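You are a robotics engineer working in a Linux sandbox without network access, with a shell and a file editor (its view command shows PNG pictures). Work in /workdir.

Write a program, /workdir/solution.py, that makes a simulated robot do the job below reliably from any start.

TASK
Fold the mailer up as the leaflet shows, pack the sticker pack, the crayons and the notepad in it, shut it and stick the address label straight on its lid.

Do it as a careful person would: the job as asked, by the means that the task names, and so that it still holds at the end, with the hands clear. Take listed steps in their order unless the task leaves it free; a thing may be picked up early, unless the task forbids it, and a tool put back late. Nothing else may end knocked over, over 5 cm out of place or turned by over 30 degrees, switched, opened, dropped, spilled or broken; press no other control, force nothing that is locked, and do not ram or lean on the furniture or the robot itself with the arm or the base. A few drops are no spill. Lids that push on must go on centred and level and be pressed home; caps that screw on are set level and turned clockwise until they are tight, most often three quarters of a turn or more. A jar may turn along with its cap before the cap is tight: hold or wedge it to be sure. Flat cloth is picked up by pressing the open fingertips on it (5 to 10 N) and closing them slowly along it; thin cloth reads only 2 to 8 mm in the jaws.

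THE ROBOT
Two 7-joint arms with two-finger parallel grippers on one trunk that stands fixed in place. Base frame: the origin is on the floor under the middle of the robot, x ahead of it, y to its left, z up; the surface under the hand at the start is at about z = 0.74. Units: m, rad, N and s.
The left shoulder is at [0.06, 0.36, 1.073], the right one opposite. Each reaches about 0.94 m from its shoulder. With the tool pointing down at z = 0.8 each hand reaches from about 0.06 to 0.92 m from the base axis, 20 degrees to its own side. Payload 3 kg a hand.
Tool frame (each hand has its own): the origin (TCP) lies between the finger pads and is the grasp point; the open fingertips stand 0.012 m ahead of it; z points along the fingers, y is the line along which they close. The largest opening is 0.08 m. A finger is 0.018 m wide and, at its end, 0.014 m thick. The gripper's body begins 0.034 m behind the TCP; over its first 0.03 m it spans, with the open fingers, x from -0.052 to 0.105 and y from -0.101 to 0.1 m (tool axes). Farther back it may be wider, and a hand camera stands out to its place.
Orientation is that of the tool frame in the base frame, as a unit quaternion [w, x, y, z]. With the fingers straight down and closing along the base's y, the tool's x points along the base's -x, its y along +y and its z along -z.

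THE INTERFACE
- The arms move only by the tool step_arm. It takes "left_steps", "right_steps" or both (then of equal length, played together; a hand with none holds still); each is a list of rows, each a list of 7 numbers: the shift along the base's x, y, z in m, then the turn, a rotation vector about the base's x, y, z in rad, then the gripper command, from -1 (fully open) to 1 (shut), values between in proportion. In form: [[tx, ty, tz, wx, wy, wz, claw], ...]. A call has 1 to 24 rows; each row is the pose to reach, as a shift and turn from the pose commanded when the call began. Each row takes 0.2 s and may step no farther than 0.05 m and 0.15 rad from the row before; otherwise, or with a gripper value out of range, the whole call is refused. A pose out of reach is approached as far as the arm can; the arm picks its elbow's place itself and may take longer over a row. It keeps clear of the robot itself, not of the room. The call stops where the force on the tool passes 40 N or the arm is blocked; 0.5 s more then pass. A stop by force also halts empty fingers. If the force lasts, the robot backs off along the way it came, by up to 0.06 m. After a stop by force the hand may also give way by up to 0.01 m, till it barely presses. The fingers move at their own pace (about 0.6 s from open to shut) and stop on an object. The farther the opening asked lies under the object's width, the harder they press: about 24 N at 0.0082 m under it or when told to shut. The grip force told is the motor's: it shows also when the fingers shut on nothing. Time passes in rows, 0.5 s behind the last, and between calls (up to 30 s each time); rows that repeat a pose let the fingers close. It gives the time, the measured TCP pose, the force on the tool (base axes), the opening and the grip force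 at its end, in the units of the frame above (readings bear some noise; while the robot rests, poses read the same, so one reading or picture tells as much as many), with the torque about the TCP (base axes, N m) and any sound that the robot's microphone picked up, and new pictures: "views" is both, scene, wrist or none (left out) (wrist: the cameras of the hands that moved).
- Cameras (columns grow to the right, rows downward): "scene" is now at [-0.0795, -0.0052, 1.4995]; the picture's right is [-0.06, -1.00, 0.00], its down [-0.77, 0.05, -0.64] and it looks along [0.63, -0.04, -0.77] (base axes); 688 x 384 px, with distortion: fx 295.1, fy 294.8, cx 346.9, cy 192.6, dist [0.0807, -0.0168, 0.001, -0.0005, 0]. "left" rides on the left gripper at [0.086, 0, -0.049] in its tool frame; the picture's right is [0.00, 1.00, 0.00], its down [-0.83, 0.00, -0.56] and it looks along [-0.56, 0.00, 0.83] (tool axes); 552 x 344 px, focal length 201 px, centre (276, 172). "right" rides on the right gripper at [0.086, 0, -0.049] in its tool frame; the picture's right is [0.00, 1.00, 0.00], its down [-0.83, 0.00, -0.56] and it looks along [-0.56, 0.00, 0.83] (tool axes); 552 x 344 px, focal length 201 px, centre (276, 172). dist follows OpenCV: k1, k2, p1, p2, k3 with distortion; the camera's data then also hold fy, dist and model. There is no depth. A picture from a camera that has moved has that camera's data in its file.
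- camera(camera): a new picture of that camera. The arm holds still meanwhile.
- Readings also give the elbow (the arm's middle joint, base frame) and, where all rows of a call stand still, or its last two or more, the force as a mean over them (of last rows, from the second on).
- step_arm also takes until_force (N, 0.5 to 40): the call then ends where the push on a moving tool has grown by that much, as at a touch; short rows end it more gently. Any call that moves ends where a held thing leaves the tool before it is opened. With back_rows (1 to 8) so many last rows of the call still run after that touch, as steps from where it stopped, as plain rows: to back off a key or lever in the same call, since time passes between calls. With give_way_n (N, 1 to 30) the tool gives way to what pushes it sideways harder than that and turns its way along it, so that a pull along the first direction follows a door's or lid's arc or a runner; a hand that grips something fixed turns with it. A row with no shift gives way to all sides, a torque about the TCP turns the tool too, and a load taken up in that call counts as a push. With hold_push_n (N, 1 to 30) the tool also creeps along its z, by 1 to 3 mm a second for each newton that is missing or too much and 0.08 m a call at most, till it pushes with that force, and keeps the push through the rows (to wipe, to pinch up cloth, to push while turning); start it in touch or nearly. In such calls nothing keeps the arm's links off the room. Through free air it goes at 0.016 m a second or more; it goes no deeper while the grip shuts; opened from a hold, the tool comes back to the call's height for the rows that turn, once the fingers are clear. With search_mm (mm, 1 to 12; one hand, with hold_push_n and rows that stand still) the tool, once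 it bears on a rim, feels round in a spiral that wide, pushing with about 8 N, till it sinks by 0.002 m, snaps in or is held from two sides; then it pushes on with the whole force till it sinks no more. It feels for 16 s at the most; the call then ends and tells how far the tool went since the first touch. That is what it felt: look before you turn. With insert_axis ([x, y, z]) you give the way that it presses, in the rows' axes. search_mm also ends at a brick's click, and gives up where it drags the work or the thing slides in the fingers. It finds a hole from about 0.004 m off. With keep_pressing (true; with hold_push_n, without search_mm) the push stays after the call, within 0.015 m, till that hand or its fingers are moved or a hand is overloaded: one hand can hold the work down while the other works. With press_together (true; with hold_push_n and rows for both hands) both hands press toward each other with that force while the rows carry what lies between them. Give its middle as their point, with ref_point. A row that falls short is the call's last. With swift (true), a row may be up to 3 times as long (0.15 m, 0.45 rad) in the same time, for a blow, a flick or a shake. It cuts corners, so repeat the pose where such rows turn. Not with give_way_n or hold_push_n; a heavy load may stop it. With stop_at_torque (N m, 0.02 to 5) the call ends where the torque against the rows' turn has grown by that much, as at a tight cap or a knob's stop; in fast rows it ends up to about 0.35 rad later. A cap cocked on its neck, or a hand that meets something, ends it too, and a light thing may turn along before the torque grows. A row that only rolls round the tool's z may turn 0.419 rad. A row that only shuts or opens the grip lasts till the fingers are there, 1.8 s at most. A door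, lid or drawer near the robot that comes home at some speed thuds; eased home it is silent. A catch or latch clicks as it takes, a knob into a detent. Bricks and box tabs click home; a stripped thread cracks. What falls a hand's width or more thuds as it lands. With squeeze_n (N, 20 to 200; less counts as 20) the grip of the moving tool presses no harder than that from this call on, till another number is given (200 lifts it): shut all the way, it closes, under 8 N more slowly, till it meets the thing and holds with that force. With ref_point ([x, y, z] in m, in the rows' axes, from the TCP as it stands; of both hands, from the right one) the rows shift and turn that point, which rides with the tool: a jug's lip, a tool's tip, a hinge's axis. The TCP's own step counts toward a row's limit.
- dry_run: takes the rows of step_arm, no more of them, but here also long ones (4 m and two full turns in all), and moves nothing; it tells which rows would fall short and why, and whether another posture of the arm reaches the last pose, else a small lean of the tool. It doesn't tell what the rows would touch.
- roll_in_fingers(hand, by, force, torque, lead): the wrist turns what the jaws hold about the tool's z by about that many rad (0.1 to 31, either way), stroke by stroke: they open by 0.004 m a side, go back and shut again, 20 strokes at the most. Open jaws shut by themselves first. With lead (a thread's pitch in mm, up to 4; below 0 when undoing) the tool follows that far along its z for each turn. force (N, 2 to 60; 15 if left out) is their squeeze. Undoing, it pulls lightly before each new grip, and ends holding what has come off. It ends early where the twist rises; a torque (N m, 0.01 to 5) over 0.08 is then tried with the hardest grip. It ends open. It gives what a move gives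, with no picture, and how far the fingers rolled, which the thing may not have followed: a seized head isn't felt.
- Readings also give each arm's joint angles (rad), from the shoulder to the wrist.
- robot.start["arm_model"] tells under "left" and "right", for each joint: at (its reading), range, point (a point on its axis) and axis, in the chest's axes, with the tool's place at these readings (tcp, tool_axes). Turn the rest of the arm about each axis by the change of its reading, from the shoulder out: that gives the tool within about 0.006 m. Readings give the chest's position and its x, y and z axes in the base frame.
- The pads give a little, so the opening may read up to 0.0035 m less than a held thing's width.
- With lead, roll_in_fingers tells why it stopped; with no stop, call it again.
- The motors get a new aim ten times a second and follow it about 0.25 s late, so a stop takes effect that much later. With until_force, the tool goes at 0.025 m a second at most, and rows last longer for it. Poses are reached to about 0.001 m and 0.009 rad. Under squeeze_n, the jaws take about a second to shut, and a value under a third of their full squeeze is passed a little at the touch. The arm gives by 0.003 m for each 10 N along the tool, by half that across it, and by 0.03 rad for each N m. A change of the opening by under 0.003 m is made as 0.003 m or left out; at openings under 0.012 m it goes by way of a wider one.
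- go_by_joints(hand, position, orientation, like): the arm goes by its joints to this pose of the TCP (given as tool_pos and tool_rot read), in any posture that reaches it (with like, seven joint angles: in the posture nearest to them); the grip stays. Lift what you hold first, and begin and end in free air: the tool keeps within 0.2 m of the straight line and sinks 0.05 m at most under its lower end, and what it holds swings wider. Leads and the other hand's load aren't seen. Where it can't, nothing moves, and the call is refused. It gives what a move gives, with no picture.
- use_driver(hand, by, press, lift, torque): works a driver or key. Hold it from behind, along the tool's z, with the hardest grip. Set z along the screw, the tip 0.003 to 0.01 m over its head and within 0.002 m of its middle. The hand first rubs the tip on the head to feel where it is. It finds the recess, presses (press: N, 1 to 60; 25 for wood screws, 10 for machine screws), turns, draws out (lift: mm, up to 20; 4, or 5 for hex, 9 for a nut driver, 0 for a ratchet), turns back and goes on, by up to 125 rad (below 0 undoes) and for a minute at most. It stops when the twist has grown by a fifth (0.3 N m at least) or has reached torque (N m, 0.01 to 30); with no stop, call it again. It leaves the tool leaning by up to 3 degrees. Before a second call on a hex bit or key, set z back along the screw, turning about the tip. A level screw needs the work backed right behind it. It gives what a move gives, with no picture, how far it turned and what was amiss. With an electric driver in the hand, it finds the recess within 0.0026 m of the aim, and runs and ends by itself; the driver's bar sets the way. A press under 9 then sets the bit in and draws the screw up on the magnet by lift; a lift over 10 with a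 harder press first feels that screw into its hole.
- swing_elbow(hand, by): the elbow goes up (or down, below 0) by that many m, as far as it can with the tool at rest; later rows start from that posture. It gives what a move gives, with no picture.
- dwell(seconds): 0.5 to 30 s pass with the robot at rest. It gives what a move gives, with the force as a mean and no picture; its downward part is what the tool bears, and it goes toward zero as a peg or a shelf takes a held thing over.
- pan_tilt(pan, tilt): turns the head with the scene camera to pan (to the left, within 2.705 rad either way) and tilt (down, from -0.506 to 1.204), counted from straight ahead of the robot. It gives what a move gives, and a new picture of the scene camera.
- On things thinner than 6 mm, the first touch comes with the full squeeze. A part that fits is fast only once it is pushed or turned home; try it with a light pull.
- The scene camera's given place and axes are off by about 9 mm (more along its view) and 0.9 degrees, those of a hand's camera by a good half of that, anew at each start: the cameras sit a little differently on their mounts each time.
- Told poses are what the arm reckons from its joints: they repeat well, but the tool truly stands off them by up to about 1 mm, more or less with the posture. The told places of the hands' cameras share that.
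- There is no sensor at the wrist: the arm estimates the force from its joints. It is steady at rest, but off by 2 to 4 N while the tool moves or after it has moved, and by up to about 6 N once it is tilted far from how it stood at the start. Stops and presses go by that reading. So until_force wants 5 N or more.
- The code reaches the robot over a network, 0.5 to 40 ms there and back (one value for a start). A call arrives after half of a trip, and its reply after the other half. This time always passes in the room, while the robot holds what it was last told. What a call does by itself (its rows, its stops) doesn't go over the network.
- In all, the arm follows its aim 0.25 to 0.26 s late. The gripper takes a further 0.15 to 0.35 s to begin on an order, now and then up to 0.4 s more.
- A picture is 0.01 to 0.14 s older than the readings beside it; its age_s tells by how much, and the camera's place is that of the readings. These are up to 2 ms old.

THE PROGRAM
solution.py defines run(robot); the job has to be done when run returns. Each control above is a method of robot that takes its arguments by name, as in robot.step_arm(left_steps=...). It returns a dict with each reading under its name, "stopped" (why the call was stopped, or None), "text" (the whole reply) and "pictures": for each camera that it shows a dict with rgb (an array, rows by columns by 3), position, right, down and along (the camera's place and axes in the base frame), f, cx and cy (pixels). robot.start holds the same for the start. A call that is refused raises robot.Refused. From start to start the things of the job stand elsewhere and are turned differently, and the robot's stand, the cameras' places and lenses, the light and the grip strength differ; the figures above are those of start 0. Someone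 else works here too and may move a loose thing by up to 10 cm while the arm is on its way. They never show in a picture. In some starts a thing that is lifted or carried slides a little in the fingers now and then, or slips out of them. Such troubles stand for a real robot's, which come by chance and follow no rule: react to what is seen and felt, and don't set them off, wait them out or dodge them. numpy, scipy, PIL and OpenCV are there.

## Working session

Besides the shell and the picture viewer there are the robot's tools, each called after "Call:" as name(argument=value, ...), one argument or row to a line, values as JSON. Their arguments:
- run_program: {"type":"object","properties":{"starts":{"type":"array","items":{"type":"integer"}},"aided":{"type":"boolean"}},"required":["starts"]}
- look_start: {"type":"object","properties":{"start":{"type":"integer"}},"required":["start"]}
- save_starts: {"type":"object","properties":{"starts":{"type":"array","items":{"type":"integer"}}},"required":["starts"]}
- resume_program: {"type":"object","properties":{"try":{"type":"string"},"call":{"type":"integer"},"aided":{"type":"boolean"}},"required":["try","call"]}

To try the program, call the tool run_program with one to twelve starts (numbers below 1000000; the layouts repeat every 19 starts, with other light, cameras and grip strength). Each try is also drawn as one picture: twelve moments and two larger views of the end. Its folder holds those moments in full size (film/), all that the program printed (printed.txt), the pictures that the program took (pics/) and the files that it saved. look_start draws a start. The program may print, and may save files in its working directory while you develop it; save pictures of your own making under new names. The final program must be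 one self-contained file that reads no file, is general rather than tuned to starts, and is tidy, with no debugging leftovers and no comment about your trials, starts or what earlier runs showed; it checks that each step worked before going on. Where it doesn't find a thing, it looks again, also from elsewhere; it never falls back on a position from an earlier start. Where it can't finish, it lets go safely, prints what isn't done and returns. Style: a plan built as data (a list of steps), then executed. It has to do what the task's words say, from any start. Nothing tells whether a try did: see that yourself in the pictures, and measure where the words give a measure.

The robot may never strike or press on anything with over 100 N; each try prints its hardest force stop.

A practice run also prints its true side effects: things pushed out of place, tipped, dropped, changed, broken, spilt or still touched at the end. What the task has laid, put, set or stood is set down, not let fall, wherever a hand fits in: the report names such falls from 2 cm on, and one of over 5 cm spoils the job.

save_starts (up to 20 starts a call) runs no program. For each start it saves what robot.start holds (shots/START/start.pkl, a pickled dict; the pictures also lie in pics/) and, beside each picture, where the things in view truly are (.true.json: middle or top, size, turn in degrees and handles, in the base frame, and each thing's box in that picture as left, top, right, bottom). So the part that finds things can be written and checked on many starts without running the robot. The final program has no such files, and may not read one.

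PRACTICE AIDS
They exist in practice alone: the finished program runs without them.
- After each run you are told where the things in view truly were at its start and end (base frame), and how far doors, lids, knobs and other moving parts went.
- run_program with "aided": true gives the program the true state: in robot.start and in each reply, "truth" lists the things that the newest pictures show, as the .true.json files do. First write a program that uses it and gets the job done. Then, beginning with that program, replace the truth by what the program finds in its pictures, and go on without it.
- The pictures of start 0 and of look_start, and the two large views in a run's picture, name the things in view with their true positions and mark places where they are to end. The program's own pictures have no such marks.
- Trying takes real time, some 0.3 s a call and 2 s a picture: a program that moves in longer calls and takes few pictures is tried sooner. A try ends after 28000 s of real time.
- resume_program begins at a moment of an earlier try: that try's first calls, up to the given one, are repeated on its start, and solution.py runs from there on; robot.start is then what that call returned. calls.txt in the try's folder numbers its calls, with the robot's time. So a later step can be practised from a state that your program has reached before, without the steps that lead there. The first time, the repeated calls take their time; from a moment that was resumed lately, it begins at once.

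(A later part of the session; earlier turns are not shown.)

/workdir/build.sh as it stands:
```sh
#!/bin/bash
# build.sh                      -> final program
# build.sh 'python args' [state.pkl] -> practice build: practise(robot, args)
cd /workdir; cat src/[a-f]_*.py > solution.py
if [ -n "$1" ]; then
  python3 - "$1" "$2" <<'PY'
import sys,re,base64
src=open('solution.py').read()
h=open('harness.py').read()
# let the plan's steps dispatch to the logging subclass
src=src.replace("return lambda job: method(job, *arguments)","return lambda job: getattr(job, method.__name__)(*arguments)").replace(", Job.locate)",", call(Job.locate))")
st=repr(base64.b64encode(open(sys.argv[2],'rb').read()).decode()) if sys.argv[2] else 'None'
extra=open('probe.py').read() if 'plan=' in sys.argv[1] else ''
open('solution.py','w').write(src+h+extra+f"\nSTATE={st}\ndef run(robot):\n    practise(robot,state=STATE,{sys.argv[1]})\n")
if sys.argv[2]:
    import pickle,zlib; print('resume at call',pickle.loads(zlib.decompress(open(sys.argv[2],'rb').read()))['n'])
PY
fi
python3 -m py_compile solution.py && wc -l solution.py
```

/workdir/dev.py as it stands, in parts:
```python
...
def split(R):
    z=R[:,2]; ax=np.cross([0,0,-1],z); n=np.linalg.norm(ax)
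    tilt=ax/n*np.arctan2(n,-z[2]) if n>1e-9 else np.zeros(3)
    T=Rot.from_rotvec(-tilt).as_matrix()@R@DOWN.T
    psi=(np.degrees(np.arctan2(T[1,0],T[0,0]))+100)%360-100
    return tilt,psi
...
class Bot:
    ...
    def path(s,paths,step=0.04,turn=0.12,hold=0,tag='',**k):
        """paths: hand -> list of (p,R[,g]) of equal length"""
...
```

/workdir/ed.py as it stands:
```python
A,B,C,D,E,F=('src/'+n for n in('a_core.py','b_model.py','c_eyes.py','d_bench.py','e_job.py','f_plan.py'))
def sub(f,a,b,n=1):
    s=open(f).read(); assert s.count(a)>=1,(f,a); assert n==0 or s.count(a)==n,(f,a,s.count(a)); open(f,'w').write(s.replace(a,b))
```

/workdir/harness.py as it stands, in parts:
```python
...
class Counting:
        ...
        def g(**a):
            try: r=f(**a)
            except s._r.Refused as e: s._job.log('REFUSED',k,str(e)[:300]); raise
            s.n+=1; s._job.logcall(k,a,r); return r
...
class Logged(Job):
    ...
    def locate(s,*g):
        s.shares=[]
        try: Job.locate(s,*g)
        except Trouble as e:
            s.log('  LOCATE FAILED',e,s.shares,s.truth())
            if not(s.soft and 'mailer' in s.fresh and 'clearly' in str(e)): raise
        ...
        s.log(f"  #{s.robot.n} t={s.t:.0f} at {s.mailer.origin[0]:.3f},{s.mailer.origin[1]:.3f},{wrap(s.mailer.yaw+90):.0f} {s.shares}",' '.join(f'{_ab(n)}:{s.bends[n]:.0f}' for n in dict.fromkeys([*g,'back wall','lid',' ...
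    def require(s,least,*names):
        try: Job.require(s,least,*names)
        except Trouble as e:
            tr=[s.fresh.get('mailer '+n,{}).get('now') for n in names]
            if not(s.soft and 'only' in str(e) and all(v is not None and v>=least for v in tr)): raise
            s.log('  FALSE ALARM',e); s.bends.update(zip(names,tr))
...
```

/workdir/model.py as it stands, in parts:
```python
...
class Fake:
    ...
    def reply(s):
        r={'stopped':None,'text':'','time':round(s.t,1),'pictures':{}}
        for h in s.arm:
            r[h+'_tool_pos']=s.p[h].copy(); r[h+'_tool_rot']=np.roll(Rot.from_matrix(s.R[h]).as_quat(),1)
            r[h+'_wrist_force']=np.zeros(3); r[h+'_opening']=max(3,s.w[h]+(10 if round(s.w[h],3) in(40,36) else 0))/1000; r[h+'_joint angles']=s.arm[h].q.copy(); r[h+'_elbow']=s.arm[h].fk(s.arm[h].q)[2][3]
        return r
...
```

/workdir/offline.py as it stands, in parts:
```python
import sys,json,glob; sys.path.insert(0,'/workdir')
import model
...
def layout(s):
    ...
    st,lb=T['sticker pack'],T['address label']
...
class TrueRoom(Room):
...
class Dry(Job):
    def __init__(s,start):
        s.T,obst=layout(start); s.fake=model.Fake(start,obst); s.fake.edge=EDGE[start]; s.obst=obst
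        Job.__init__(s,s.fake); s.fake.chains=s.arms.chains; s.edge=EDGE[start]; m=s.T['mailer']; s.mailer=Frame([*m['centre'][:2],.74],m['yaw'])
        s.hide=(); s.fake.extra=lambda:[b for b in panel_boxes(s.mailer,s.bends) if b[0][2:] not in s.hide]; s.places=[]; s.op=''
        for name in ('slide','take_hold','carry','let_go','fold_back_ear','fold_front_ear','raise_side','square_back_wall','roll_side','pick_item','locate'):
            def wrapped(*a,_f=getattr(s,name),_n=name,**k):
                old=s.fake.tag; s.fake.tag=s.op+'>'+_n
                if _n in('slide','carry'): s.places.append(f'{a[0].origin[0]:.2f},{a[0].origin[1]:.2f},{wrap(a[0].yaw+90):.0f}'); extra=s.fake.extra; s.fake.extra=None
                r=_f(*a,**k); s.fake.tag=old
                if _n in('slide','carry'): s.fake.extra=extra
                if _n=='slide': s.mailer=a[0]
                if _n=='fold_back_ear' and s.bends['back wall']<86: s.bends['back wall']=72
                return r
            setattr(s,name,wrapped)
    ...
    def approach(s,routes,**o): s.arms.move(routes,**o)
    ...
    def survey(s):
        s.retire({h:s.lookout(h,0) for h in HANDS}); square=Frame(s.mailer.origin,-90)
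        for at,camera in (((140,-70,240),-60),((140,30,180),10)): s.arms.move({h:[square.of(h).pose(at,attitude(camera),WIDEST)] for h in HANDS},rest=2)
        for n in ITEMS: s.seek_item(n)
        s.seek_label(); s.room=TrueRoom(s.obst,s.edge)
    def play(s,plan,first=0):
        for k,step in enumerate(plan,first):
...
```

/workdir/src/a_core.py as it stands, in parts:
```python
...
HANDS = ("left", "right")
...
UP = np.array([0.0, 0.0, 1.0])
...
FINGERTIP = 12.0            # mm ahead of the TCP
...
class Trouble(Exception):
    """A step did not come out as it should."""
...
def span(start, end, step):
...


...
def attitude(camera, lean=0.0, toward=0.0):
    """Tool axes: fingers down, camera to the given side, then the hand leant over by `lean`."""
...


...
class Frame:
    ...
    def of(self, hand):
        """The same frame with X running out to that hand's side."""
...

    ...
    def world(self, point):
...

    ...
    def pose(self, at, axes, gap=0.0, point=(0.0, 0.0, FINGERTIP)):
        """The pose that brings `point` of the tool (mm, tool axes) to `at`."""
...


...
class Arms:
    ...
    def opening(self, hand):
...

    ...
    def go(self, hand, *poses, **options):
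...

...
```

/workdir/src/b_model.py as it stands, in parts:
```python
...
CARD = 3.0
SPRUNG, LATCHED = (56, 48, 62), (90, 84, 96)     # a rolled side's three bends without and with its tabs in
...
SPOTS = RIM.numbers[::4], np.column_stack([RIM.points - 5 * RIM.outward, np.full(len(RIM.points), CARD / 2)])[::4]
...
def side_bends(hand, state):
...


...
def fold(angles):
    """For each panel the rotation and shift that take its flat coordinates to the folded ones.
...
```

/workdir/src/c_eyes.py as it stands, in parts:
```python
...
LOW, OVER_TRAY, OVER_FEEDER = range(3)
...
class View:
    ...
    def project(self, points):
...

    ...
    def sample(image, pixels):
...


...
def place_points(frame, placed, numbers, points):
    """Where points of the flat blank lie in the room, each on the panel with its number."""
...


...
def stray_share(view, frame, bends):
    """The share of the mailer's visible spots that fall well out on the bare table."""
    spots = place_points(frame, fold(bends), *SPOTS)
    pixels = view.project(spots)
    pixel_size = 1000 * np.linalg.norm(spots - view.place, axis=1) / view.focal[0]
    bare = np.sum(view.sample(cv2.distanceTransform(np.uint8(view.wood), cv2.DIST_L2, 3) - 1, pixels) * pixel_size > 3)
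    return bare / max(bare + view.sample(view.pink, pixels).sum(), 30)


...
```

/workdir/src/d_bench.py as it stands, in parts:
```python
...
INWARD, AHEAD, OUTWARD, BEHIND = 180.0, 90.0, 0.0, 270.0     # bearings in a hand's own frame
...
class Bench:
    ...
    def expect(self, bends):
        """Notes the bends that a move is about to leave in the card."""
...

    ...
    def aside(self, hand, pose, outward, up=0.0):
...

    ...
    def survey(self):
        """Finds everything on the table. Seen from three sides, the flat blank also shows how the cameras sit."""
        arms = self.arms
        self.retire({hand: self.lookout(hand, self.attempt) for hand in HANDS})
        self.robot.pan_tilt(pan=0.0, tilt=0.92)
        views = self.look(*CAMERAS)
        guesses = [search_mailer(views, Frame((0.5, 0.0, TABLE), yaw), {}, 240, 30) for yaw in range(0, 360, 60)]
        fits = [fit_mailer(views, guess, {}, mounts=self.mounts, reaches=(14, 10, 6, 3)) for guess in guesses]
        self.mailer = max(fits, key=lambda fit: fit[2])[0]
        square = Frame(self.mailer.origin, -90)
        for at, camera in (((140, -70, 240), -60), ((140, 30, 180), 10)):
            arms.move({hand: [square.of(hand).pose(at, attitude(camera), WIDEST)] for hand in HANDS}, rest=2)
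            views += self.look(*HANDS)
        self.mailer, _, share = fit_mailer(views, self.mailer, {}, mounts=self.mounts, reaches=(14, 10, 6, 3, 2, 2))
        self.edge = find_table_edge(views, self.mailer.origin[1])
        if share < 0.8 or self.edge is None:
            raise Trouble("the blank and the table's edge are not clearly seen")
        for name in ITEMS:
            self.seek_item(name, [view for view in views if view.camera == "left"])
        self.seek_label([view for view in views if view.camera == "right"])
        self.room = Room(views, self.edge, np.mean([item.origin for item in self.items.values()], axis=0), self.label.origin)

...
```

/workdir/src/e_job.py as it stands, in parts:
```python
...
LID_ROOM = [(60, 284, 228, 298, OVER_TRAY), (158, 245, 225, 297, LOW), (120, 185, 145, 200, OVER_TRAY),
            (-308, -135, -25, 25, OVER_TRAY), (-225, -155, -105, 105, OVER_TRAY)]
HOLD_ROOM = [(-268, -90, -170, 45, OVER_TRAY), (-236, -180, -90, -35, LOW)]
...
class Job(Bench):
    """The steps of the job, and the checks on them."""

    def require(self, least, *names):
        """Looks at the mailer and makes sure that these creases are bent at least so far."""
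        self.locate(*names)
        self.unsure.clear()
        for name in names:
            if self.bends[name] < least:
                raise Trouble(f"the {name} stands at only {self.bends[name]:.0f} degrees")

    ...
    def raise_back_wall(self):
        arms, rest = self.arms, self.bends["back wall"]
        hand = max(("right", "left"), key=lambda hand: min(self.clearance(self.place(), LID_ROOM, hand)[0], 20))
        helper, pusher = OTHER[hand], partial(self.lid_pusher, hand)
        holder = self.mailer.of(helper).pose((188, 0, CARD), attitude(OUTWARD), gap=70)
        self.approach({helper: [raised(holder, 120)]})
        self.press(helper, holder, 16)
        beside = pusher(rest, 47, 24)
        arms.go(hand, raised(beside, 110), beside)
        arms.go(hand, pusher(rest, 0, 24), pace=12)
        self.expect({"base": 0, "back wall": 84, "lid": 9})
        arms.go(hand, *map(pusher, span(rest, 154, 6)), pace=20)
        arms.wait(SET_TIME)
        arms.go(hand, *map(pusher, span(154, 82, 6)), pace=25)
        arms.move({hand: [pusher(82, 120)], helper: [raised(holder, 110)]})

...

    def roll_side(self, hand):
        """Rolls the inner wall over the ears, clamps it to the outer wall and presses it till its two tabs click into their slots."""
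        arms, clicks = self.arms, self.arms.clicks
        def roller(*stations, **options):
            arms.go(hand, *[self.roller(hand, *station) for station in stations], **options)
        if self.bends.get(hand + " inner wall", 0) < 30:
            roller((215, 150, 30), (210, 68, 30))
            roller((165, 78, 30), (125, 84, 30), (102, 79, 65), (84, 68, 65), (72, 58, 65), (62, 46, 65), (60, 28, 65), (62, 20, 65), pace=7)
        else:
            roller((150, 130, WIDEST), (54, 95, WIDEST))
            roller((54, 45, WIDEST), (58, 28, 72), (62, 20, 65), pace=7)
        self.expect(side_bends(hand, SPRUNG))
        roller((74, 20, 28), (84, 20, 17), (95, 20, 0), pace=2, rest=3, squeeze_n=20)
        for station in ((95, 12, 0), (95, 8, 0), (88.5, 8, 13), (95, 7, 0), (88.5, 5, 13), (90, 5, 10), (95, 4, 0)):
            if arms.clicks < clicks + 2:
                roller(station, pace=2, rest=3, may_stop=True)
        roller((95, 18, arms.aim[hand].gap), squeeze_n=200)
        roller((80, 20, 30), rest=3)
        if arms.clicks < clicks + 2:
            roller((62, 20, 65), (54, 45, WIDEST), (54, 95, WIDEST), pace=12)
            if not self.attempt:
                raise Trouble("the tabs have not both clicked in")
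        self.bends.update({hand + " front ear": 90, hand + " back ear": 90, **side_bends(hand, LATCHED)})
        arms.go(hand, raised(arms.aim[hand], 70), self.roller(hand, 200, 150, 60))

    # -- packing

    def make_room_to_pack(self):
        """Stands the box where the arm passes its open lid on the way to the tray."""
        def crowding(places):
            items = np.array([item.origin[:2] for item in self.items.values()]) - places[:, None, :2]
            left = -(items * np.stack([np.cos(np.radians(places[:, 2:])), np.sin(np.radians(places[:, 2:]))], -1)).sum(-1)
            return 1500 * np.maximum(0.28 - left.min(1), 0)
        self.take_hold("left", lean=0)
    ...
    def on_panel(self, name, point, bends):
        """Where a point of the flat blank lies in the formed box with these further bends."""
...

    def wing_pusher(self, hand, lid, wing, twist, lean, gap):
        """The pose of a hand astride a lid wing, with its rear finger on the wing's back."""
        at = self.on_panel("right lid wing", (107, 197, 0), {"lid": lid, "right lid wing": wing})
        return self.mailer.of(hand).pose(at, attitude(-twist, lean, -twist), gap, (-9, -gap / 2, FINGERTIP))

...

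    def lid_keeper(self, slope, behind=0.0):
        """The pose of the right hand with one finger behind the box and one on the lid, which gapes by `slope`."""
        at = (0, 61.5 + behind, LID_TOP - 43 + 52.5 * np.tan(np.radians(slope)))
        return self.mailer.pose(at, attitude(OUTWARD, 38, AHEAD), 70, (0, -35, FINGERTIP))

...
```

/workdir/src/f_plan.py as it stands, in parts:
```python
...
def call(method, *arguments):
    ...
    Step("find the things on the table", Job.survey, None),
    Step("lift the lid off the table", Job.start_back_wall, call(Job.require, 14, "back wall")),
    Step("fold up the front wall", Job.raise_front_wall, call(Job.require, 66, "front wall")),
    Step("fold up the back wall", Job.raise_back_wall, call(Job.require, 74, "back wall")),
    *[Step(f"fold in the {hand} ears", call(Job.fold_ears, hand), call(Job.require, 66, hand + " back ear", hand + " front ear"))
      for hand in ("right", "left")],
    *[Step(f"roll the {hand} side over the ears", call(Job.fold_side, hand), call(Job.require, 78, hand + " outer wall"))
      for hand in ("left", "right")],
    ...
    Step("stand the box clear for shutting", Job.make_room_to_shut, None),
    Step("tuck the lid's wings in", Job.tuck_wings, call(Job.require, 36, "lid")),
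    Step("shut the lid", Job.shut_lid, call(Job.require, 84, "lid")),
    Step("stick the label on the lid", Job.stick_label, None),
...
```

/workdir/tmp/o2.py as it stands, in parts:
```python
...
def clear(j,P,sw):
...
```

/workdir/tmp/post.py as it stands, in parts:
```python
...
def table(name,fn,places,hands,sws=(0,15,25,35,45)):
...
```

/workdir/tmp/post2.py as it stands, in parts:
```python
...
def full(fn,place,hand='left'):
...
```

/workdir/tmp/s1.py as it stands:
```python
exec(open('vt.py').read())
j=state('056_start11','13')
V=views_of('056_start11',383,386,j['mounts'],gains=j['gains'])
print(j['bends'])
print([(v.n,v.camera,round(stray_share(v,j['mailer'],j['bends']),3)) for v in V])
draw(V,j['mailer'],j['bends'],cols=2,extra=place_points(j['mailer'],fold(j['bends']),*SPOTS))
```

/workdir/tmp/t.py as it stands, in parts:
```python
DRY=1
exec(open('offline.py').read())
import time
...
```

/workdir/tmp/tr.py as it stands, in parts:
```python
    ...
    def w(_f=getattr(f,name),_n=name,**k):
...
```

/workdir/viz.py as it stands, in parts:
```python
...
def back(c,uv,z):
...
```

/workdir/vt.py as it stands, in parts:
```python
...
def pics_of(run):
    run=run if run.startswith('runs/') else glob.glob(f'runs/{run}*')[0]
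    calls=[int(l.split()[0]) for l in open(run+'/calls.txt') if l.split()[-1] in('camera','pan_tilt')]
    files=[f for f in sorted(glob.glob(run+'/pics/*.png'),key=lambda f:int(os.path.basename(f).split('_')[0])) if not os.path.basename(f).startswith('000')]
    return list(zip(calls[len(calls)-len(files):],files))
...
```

View /workdir/tmp/a.png

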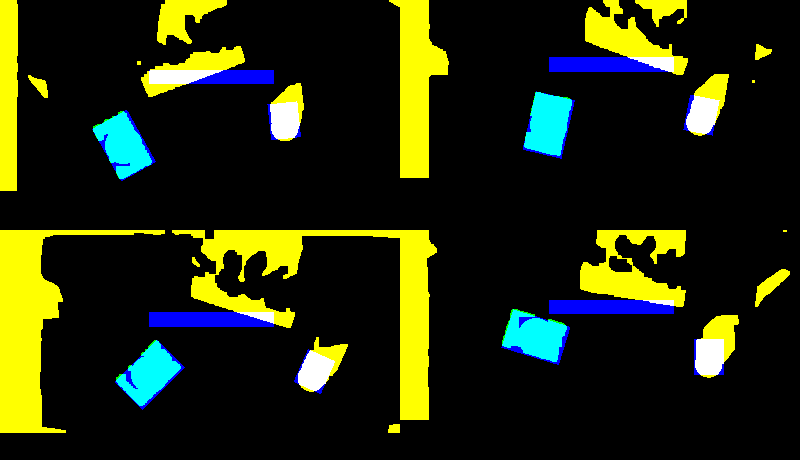

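```bash
cd /workdir && python3 - <<'PY'
exec(open('ed.py').read())
import re
s=open(E).read()
a=s.index('    def roll_side(self, hand):'); b=s.index('    # -- packing')
s=s[:a]+'''    def roll_side(self, hand):
        """Rolls the inner wall over the ears, clamps it to the outer wall and presses it till its two tabs click into their slots."""
        arms, clicks = self.arms, self.arms.clicks
        def roller(*stations, **options):
            arms.go(hand, *[self.roller(hand, *station) for station in stations], **options)
        rolling = (102, 79, 65), (84, 68, 65), (72, 58, 65), (62, 46, 65), (60, 28, 65), (62, 20, 65)
        roller((215, 150, 30), (210, 68, 30))
        roller((165, 78, 30), (125, 84, 30), *rolling, pace=7)
        self.expect(side_bends(hand, SPRUNG))
        roller((74, 20, 28), (86, 21, 18), pace=2)
        for height in (12, 11, 10, 9):
            roller((95, 22, 0), pace=2, rest=3)
            if arms.opening(hand) < 3 * CARD + 1.5:
                roller((95, height, 0), pace=2, rest=3, may_stop=True, squeeze_n=20)
                roller((95, 19, 0), pace=4, squeeze_n=200)
            roller((86, 21, 18), rest=2)
            if arms.clicks >= clicks + 2:
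                roller((86, 9, 18), pace=2, rest=2, may_stop=True)
                roller((80, 24, 30), (80, 90, 30))
                break
        else:
            roller(*reversed(rolling), pace=12)
            if not self.attempt:
                raise Trouble("the tabs have not both clicked in")
        self.bends.update({hand + " front ear": 90, hand + " back ear": 90, **side_bends(hand, LATCHED)})
        roller((200, 140, 60))

'''+s[b:]
a=s.index('    def wing_pusher('); b=s.index('    def lid_keeper(')
s=s[:a]+'''    def wing_grip(self, hand, lid, wing, twist, lean, gap, slack=0.0):
        """The pose of a hand astride a lid wing, with its rear finger on the wing's back."""
        at = self.on_panel("right lid wing", (107, 197, -slack), {"lid": lid, "right lid wing": wing})
        return self.mailer.of(hand).pose(at, attitude(-twist, lean, -twist), gap, (-9, -max(gap, CARD) / 2, FINGERTIP))

    def tuck_wings(self):
        """Folds both wings in and lowers the lid by them till they are between the side walls.

        The box is too light to push against: a wing is turned in a pinch until a push on it meets that on the other.
        """
        arms, lid = self.arms, self.bends["lid"]
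        bent = {hand: min(self.bends.get(hand + " lid wing", 0), 40) for hand in HANDS}
        def move(hands, stations, **options):
            arms.move({hand: [self.wing_grip(hand, *station) for station in stations(bent[hand])] for hand in hands}, **options)
        astride = {hand: self.wing_grip(hand, lid, wing, wing, 27, 50, 23.5) for hand, wing in bent.items()}
        self.approach({hand: [self.aside(hand, astride[hand], 90, 40)] for hand in HANDS})
        arms.move({hand: [astride[hand]] for hand in HANDS}, pace=20)
        move(HANDS, lambda wing: [(lid, wing, wing, 27, 16, 6.5), (2, wing, wing, 27, 16, 6.5), (2, wing, wing, 27, 0)], pace=5, rest=4)
        if not all(1.0 < arms.opening(hand) < 8.0 for hand in HANDS):
            raise Trouble("the wings are not between the fingers")
        self.expect({"left lid wing": 40, "right lid wing": 40})
        move(HANDS, lambda wing: [(2, angle, angle, 27, 0) for angle in np.linspace(wing, 40, 5)], pace=8)
        for hand in HANDS:
            move([hand], lambda _: [(2, angle, angle, 27, 0) for angle in (52, 64, 76)], pace=8)
            move([hand], lambda _: [(2, 77, 76, 27, 10)], rest=3)
            move([hand], lambda _: [(2, 82, 66, 28, 22), (2, 88, 44, 31, 34), (2, 96, 22, 35, 44), (2, 103, 6, 40, 46)], pace=5)
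        self.expect({"lid": 50, "left lid wing": 90, "right lid wing": 90})
        move(HANDS, lambda _: [(angle, 103, 6, 41, 46) for angle in span(8, 58, 6)], pace=5)
        arms.move({hand: [self.aside(hand, arms.aim[hand], 45, up) for up in (0, 70)] for hand in HANDS}, pace=20)

'''+s[b:]
open(E,'w').write(s)
sub(E,'''    def require(self, least, *names):
        """Looks at the mailer and makes sure that these creases are bent at least so far."""
        self.locate(*names)
        self.unsure.clear()
        for name in names:
''','''    def require(self, bends):
        """Looks at the mailer and makes sure that these creases are bent at least so far."""
        self.locate(*bends)
        self.unsure.clear()
        for name, least in bends.items():
''')
sub(F,'call(Job.require, 14, "back wall")','call(Job.require, {"back wall": 14})')
sub(F,'call(Job.require, 66, "front wall")','call(Job.require, {"front wall": 66})')
sub(F,'call(Job.require, 74, "back wall")','call(Job.require, {"back wall": 74})')
sub(F,'call(Job.require, 66, hand + " back ear", hand + " front ear")','call(Job.require, {hand + " back ear": 66, hand + " front ear": 66})')
sub(F,'call(Job.require, 78, hand + " outer wall")','call(Job.require, {hand + " outer wall": 78})')
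sub(F,'call(Job.require, 36, "lid")','call(Job.require, {"lid": 28, "left lid wing": 60, "right lid wing": 60})')
sub(F,'call(Job.require, 84, "lid")','call(Job.require, {"lid": 84})')
sub('harness.py','''    def require(s,least,*names):
        try: Job.require(s,least,*names)
        except Trouble as e:
            tr=[s.fresh.get('mailer '+n,{}).get('now') for n in names]
            if not(s.soft and 'only' in str(e) and all(v is not None and v>=least for v in tr)): raise''','''    def require(s,names):
        try: Job.require(s,names)
        except Trouble as e:
            tr=[s.fresh.get('mailer '+n,{}).get('now') for n in names]
            if not(s.soft and 'only' in str(e) and all(v is not None and v>=least for v,least in zip(tr,names.values()))): raise''')
sub(C,'''    """The share of the mailer's visible spots that fall well out on the bare table."""
    spots = place_points(frame, fold(bends), *SPOTS)
    pixels = view.project(spots)
    pixel_size = 1000 * np.linalg.norm(spots - view.place, axis=1) / view.focal[0]
    bare = np.sum(view.sample(cv2.distanceTransform(np.uint8(view.wood), cv2.DIST_L2, 3) - 1, pixels) * pixel_size > 3)
    return bare / max(bare + view.sample(view.pink, pixels).sum(), 30)
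''','''    """The share of the mailer's visible spots that fall well out on the bare table. Panels seen edge on don't count."""
    spots, lifted = (place_points(frame, fold(bends), SPOTS[0], SPOTS[1] + height * UP) for height in (0, 1000))
    distances = np.linalg.norm(spots - view.place, axis=1)
    facing = np.abs(((lifted - spots) * (spots - view.place)).sum(1)) > 0.25 * distances
    pixels, pixel_size = view.project(spots[facing]), 1000 * distances[facing] / view.focal[0]
    bare = np.sum(view.sample(cv2.distanceTransform(np.uint8(view.wood), cv2.DIST_L2, 3) - 1, pixels) * pixel_size > 3)
    return bare / max(bare + view.sample(view.pink, pixels).sum(), 30)
''')
sub(E,'''        holder = self.mailer.of(helper).pose((188, 0, CARD), attitude(OUTWARD), gap=70)
''','''        reach = np.linalg.norm((self.mailer.of(helper).world((188, 0, 0)) - arms.chains[helper].points[1])[:2])
        lean = np.interp(reach, [0.345, 0.385], [20, 0])        # near the shoulder, the wrist would be in the lid's way
        holder = self.mailer.of(helper).pose((188, 0, CARD), attitude(OUTWARD, lean, OUTWARD), 70, (9 * (lean > 0), 0, FINGERTIP))
''')
sub('model.py',"r[h+'_opening']=max(3,s.w[h]+","r[h+'_opening']=max(3,s.w[h]+")
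sub('offline.py',"s.room=TrueRoom(s.obst,s.edge)","s.room=TrueRoom(s.obst,s.edge)\n        for f in glob.glob(f'runs/05[2-9]_start{s.no}/state01.pkl')+glob.glob(f'runs/05[45]_start{s.no}/stateEND.pkl')+glob.glob(f'runs/06*_start{s.no}/state01.pkl'): s.room.gaps=[g.astype(float) for g in pickle.loads(zlib.decompress(open(f,'rb').read()))['gaps']]")
sub('offline.py',"s.T,obst=layout(start);","s.no=start; s.T,obst=layout(start);")
sub('offline.py',"import sys,json,glob;","import sys,json,glob,pickle,zlib;")
PY
python3 tmp/s1.py | tail -1; python3 tmp/t.py 0 14 5 7; cat tmp/tr.py
```

```text
[(383, 'scene', np.float64(0.0)), (384, 'left', np.float64(0.0)), (385, 'right', np.float64(0.0))]
== 0 edge 0.29 sim 624s real 16s 0.38,-0.07,0 | 0.45,-0.01,0 | 0.45,-0.03,10 | 0.45,0.00,0 | 0.47,0.00,0 | 0.47,-0.10,-5 | 0.47,0.00,0

== 14 edge 0.29 sim 640s real 16s 0.38,-0.13,0 | 0.51,-0.03,-25 | 0.47,-0.07,-5 | 0.40,-0.04,20 | 0.47,0.00,0 | 0.47,-0.02,0 | 0.46,-0.03,0
   1>slide: room 0 (r slab/feeder)
== 5 edge 0.24 sim 652s real 16s 0.33,-0.11,0 | 0.40,-0.07,20 | 0.40,-0.10,25 | 0.43,-0.09,20 | 0.48,-0.05,-10 | 0.47,-0.14,0 | 0.47,-0.05,0
   4>fold_front_ear: arms -5 (cap/bar)
   5>locate>J: mailer -5 (l finger/m tuck flap)
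   5>fold_back_ear: room -1 (l cam/tray)
   5>fold_back_ear>J: mailer -2 (l finger/m left lid wing)
   13: room 3 (l upper/wall)
   14: room -40 (r j7/leaflet)
== 7 edge 0.34 sim 655s real 15s 0.43,-0.14,0 | 0.42,-0.05,15 | 0.42,-0.08,25 | 0.43,-0.05,20 | 0.47,0.00,0 | 0.46,-0.08,-5 | 0.47,0.00,0
   3: arms -35 (slab/bar), room 4 (l slab/tray)
   4>fold_back_ear: room 2 (r cam/feeder)
DRY=1
exec(open('offline.py').read())
s,pre,hand=int(sys.argv[1]),sys.argv[2].split(','),sys.argv[3]
d=Dry(s); f=d.fake
for name in ('step_arm','go_by_joints','swing_elbow'):
    def w(_f=getattr(f,name),_n=name,**k):
        q0=f.arm[hand].q.copy(); r=_f(**k)
        if f.tag.split('>')[0] in pre and np.abs(q0-f.arm[hand].q).max()>.02:
            print(f.tag,_n[:4],np.round(f.arm[hand].q,1),f'sw {f.chains[hand].swing(f.arm[hand].q):.0f} ey {r[hand+"_elbow"][1]:.2f}',np.round(d.mailer.local(f.p[hand])))
        return r
    setattr(f,name,w)
d.play(PLAN[:max(map(int,pre))+1])
```

```bash
cd /workdir && python3 - <<'PY'
exec(open('ed.py').read())
sub(E,'''        reach = np.linalg.norm((self.mailer.of(helper).world((188, 0, 0)) - arms.chains[helper].points[1])[:2])
        lean = np.interp(reach, [0.345, 0.385], [20, 0])        # near the shoulder, the wrist would be in the lid's way
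''','''        lean = 20 * (helper == "right")     # upright so near its shoulder, that wrist would be in the lid's way
''')
sub(E,"(-308, -135, -25, 25, OVER_TRAY)","(-335, -135, -25, 25, OVER_TRAY)")
PY
python3 tmp/t.py 14 7 16; ./build.sh "first=13,watch={13:('scene',),14:('scene','left'),15:('scene',)},tries=1" runs/056_start0/state13.pkl
```

```text
== 14 edge 0.29 sim 640s real 15s 0.38,-0.13,0 | 0.51,-0.03,-25 | 0.47,-0.07,-5 | 0.40,-0.04,20 | 0.47,0.00,0 | 0.47,-0.02,0 | 0.46,-0.03,0
   1>slide: room 0 (r slab/feeder)
== 7 edge 0.34 sim 655s real 15s 0.43,-0.14,0 | 0.42,-0.05,15 | 0.42,-0.08,25 | 0.43,-0.05,20 | 0.47,0.00,0 | 0.46,-0.08,-5 | 0.47,0.00,0
   3: room 4 (l slab/tray)
   4>fold_back_ear: room 2 (r cam/feeder)
== 16 edge 0.29 sim 642s real 16s 0.38,-0.13,0 | 0.52,-0.10,-25 | 0.54,-0.08,0 | 0.41,-0.11,20 | 0.47,-0.01,0 | 0.47,-0.08,5 | 0.44,-0.01,0

resume at call 377
1560 solution.py
```

Call:
resume_program(
  try="runs/056_start0",
  call=377,
  aided=true,
)

```text
start 0: the program ran to its end; ended at 571 s after 57 calls; force stops 0; side effects: none; picture: runs/057_start0/film.png
truly, at the start (base frame, m): mailer middle [0.471, -0.109, 0.741], turned -103.0 degrees; sticker pack middle [0.639, 0.254, 0.752], turned -17.0 degrees; mailer inside top [0.475, -0.11, 0.743], turned -103.0 degrees; crayons middle [0.662, 0.329, 0.753], turned -15.0 degrees; notepad middle [0.616, 0.176, 0.752], turned -18.0 degrees; address label middle [0.531, -0.439, 0.815], turned -89.0 degrees; order tray middle [0.64, 0.255, 0.745], turned -17.0 degrees; mailer left inner wall middle [0.516, 0.078, 0.741], turned to 0.0 degrees (shut 90.0, open 0.0); mailer right wall top middle [0.434, -0.264, 0.741], turned to 0.0 degrees (shut 90.0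, open 0.0); mailer right outer wall middle [0.441, -0.233, 0.741], turned to -0.0 degrees (shut 90.0, open 0.0); mailer right back ear middle [0.527, -0.247, 0.741], turned to 0.0 degrees (shut 90.0, open 0.0); mailer right inner wall middle [0.426, -0.295, 0.741], turned to 0.0 degrees (shut 90.0, open 0.0); mailer left wall top middle [0.508, 0.047, 0.741], turned to 0.0 degrees (shut 90.0, open 0.0); mailer right front ear middle [0.358, -0.206, 0.741], turned to -0.0 degrees (shut 90.0, open 0.0); mailer right lid wing middle [0.616, -0.255, 0.741], turned to 0.0 degrees (shut 90.0, open 0.0); label feeder middle [0.572, -0.438, 0.777], turned -89.0 degrees
truly, at the end (base frame, m): mailer middle [0.46, 0.016, 0.741], turned -125.0 degrees; sticker pack middle [0.441, -0.022, 0.751], turned -35.0 degrees; mailer inside top [0.463, 0.014, 0.743], turned -125.0 degrees; crayons middle [0.484, 0.046, 0.752], turned -35.0 degrees; notepad middle [0.44, -0.022, 0.768], turned -35.0 degrees; address label middle [0.531, -0.439, 0.815], turned -89.0 degrees; label feeder middle [0.572, -0.438, 0.777], turned -89.0 degrees; mailer right lid wing middle [0.428, -0.091, 0.855], turned to 29.5 degrees (shut 90.0, open 0.0); mailer left lid wing middle [0.539, 0.079, 0.854], turned to 60.5 degrees (shut 90.0, open 0.0); mailer left wall top middle [0.515, 0.094, 0.8], turned to 82.3 degrees (shut 90.0, open 0.0); mailer right wall top middle [0.405, -0.061, 0.8], turned to 83.8 degrees (shut 90.0, open 0.0); order tray middle [0.64, 0.255, 0.745], turned -17.0 degrees; mailer left outer wall middle [0.517, 0.097, 0.771], turned to 89.6 degrees (shut 90.0, open 0.0); mailer left inner wall middle [0.513, 0.091, 0.772], turned to 97.0 degrees (shut 90.0, open 0.0); mailer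 right outer wall middle [0.403, -0.064, 0.771], turned to 89.6 degrees (shut 90.0, open 0.0); mailer right inner wall middle [0.407, -0.058, 0.772], turned to 95.5 degrees (shut 90.0, open 0.0)
truly, parts that move: mailer left inner wall turns from 90 (shut) to 0 (open) degrees: 0 at the start, 0 to 109.4 on the way, 97 at the end; mailer right wall top turns from 90 (shut) to 0 (open) degrees: 0 at the start, 0 to 99.2 on the way, 83.8 at the end; mailer right outer wall turns from 90 (shut) to 0 (open) degrees: -0 at the start, -0 to 90.2 on the way, 89.6 at the end; mailer right back ear turns from 90 (shut) to 0 (open) degrees: 0 at the start, -1 to 158.1 on the way, 89.5 at the end; mailer right inner wall turns from 90 (shut) to 0 (open) degrees: 0 at the start, -0.1 to 98.4 on the way, 95.5 at the end; mailer left wall top turns from 90 (shut) to 0 (open) degrees: 0 at the start, -0.3 to 91.6 on the way, 82.3 at the end; mailer right front ear turns from 90 (shut) to 0 (open) degrees: -0 at the start, -3.6 to 152.3 on the way, 89.5 at the end; mailer right lid wing turns from 90 (shut) to 0 (open) degrees: 0 at the start, -8 to 63.7 on the way, 29.5 at the end
tuck the lid's wings in: the lid stands at only 12 degrees
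```

```bash
cd /workdir && cat > fl.sh <<'EOF'
#!/bin/bash
# fl.sh rundir [fromstep] [width]: full log, compact
sed -n "/^== ${2:-13} /,\$p" /workdir/runs/$1*/full.txt | grep -v '^      q' | sed -E 's/ (cray|note|stic)\[[^]]*\]//g; s/ [LR](IWn|WT)=[0-9]+//g; s/ \(the readin.*//' | awk '/^      #/{sub(/^ +# [0-9]+/,""); if($0!=last) printf "  ##%s",$0; last=$0; next}{printf "\n%s",$0}' | cut -c1-${3:-230}; echo
EOF
chmod +x fl.sh; ./fl.sh 057
```

```text
== 13 tuck the lid's wings in (call 377, t=0)
378 t=518 approach:803 l -284,-13,192 F -1,-0,-1 o69.1 | r 283,-16,192 F -0,-1,2 o69.1    ## M[-0,0,1 y-0.4 t0] bw~90
380 t=520 approach:803 l -237,20,184 F -1,-1,-2 o58.0 | r 236,20,184 F -0,-2,1 o58.0  
382 t=520 approach:803 l -205,44,178 F 1,-0,-0 o49.9 | r 205,45,178 F -0,-1,-0 o49.9  
387 t=522 tuck_wings:1253 l -116,43,138 F -1,1,-1 o49.9 | r 115,44,139 F -2,-1,-0 o49.9    ## M[-0,0,1 y-0.4 t0] bw~90 L=8
389 t=525 move:1250 l -115,56,135 F -2,-1,-1 o2.8 g24 | r 115,57,135 F -0,-1,0 o2.8 g24    ## M[-0,-3,1 y-0.4 t0] bw~89
391 t=527 move:1250 l -113,44,135 F -3,-1,1 o2.8 g24 | r 112,45,136 F 2,1,4 o2.8 g24    ## M[-1,-3,2 y-0.4 t0] bw~90 LLW=25 RLW=24
393 t=528 move:1250 l -109,38,135 F -1,1,1 o2.8 g24 | r 108,39,135 F 1,3,5 o2.8 g24    ## M[-1,-3,2 y-0.4 t0] bw~90 LLW=40 RLW=39
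395 t=530 move:1250 l -100,31,135 F -3,2,0 o2.8 g24 | r 108,38,135 F -0,2,4 o2.8 g24    ## M[-1,-3,2 y-0.4 t0] bw~89 LLW=64 RLW=39
397 t=531 move:1250 l -94,28,135 F -2,-1,1 o2.8 g24 | r 108,38,135 F -0,1,5 o2.8 g23    ## M[-1,-3,2 y-0.4 t0] bw~89 LLW=76 RLW=39
399 t=532 swing_elbow move:1250 l -94,29,135 F -2,-1,1 o2.8 g24 | r 108,38,135 F 0,1,1 o2.8 g24  
400 t=534 move:1250 l -91,27,135 F -3,-0,1 o9.6 | r 109,39,135 F 2,0,1 o2.8 g24    ## M[-0,-3,2 y-0.4 t0] bw~89 LLW=76 RLW=39
402 t=535 move:1250 l -85,21,134 F -4,1,0 o30.4 | r 109,39,135 F 3,-0,1 o2.8 g24    ## M[-0,-4,2 y0.6 t0] bw~89 LLW=77 RLW=40
404 t=537 move:1250 l -86,14,134 F -5,0,0 o42.2 | r 109,39,135 F 4,0,0 o2.8 g24    ## M[-0,-3,2 y-0.4 t0] bw~90 LLW=85 RLW=40
406 t=538 move:1250 l -89,12,133 F -2,-1,-1 o46.2 | r 109,39,135 F 3,1,1 o2.8 g24    ## M[-6,6,2 y-6.4 t0] bw~90 LLW=100 RLW=34
408 t=541 swing_elbow move:1250 l -89,12,133 F -1,-0,0 o46.2 | r 109,39,135 F 2,1,2 o2.8 g24  
409 t=542 move:1250 l -89,12,133 F -1,0,-1 o46.2 | r 99,31,135 F 2,2,2 o2.8 g23    ## M[-11,15,2 y-11.4 t0] bw~89 LLW=101 RLW=52
411 t=543 move:1250 l -89,12,133 F -1,1,-1 o46.2 | r 94,29,135 F 4,2,3 o2.8 g24    ## M[-11,16,2 y-12.4 t0] bw~90 LLW=101 RLW=64
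413 t=544 swing_elbow move:1250 l -89,12,133 F -2,-1,0 o46.2 | r 94,29,135 F 2,2,4 o2.8 g24  
414 t=546 move:1250 l -89,12,133 F -1,0,-1 o46.2 | r 90,29,134 F 4,1,1 o9.9    ## M[-14,17,1 y-13.4 t0] bw~89 LLW=104 L=3 RLW=59
416 t=548 move:1250 l -89,12,133 F -1,-0,-2 o46.2 | r 83,21,134 F 2,1,2 o30.4    ## M[-17,18,2 y-16.4 t0] bw~90 LLW=108 L=6 RLW=38
418 t=550 move:1250 l -89,12,133 F 0,0,-0 o46.2 | r 84,14,133 F -1,-0,1 o41.8    ## M[-13,16,1 y-19.4 t0] bw~90 LLW=102 L=7 RLW=32
420 t=551 move:1250 l -89,12,133 F -1,-1,0 o46.2 | r 88,13,133 F 1,-1,2 o45.0    ## M[-16,16,1 y-19.4 t0] bw~90 LLW=106 L=7 RLW=32
422 t=554 swing_elbow move:1250 l -89,12,133 F -1,-0,-1 o46.2 | r 88,13,133 F 1,-1,0 o45.0  
423 t=559 move:1250 l -89,-43,78 F 1,0,-0 o46.2 | r 89,-43,79 F -1,-0,2 o45.0    ## M[-14,-16,1 y-35.4 t0] bw~91 LLW=60 L=12 RLW=32
425 t=561 swing_elbow move:1250 l -88,-43,79 F 0,-0,-1 o46.2 | r 89,-43,79 F -2,-0,2 o45.0  
426 t=563 tuck_wings:1265 l -134,-44,148 F -1,-2,-1 o46.2 | r 133,-43,149 F -1,-2,1 o45.0    ## M[-16,-15,1 y-35.4 t0] bw~92 LLW=60 L=10 RLW=30
428 t=566 go_by_joints retire:720 l -380,-48,250 F -1,1,1 o46.2 | r 133,-43,149 F -0,-2,1 o45.0  
429 t=570 go_by_joints retire:720 l -380,-48,250 F -2,2,-1 o46.2 | r 379,-52,250 F -0,2,0 o45.0  
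430 t=571 retire:722 l -331,-49,200 F -0,-1,-0 o80.0 | r 330,-52,200 F 1,2,1 o79.7    ## M[-16,-15,1 y-35.4 t0] LLW=60 RLW=30
  #434 t=571 at 0.460,0.016,-35 [0.21, 0.91] L:12 LLW:60 RLW:29 BW:90 || M[0,-0,1 y0.0 t0] LLW=60 RLW=30
  TROUBLE the lid stands at only 12 degrees
END call 434 t=571 ["tuck the lid's wings in"]
```

```bash
cd /workdir && cat > crop.py <<'PY'
"""crop.py run first last cams cols [x y w h scale]"""
import sys,glob,os,cv2,numpy as np
run=glob.glob(f'/workdir/runs/{sys.argv[1]}*')[0]; a,b=map(int,sys.argv[2:4]); cams=sys.argv[4].split(','); cols=int(sys.argv[5])
box=list(map(float,sys.argv[6:11])) or [250,110,200,170,2]
calls=[int(l.split()[0]) for l in open(run+'/calls.txt') if l.split()[-1] in('camera','pan_tilt')]
files=[f for f in sorted(glob.glob(run+'/pics/*.png'),key=lambda f:int(os.path.basename(f).split('_')[0])) if not os.path.basename(f).startswith('000')]
ims=[]; x,y,w,h=map(int,box[:4]); W,H=int(w*box[4]),int(h*box[4])
for n,f in zip(calls[::-1],files[::-1]):
    c=os.path.basename(f)[:-4].split('_')[1]
    if a<=n<=b and c in cams:
        im=cv2.imread(f); im=im[y:y+h,x:x+w] if c=='scene' else im[::-1,::-1]
        im=np.ascontiguousarray(cv2.resize(im,(W,H),interpolation=cv2.INTER_CUBIC)); cv2.putText(im,f'{n}',(3,16),0,.6,(0,0,255),2); ims.insert(0,im)
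while len(ims)%cols: ims.append(np.zeros_like(ims[0]))
cv2.imwrite('/workdir/tmp/a.png',np.vstack([np.hstack(ims[i:i+cols]) for i in range(0,len(ims),cols)]))
PY
python3 crop.py 057 398 421 scene 3 280 120 150 130 3.2
```

```text
(no output)
```

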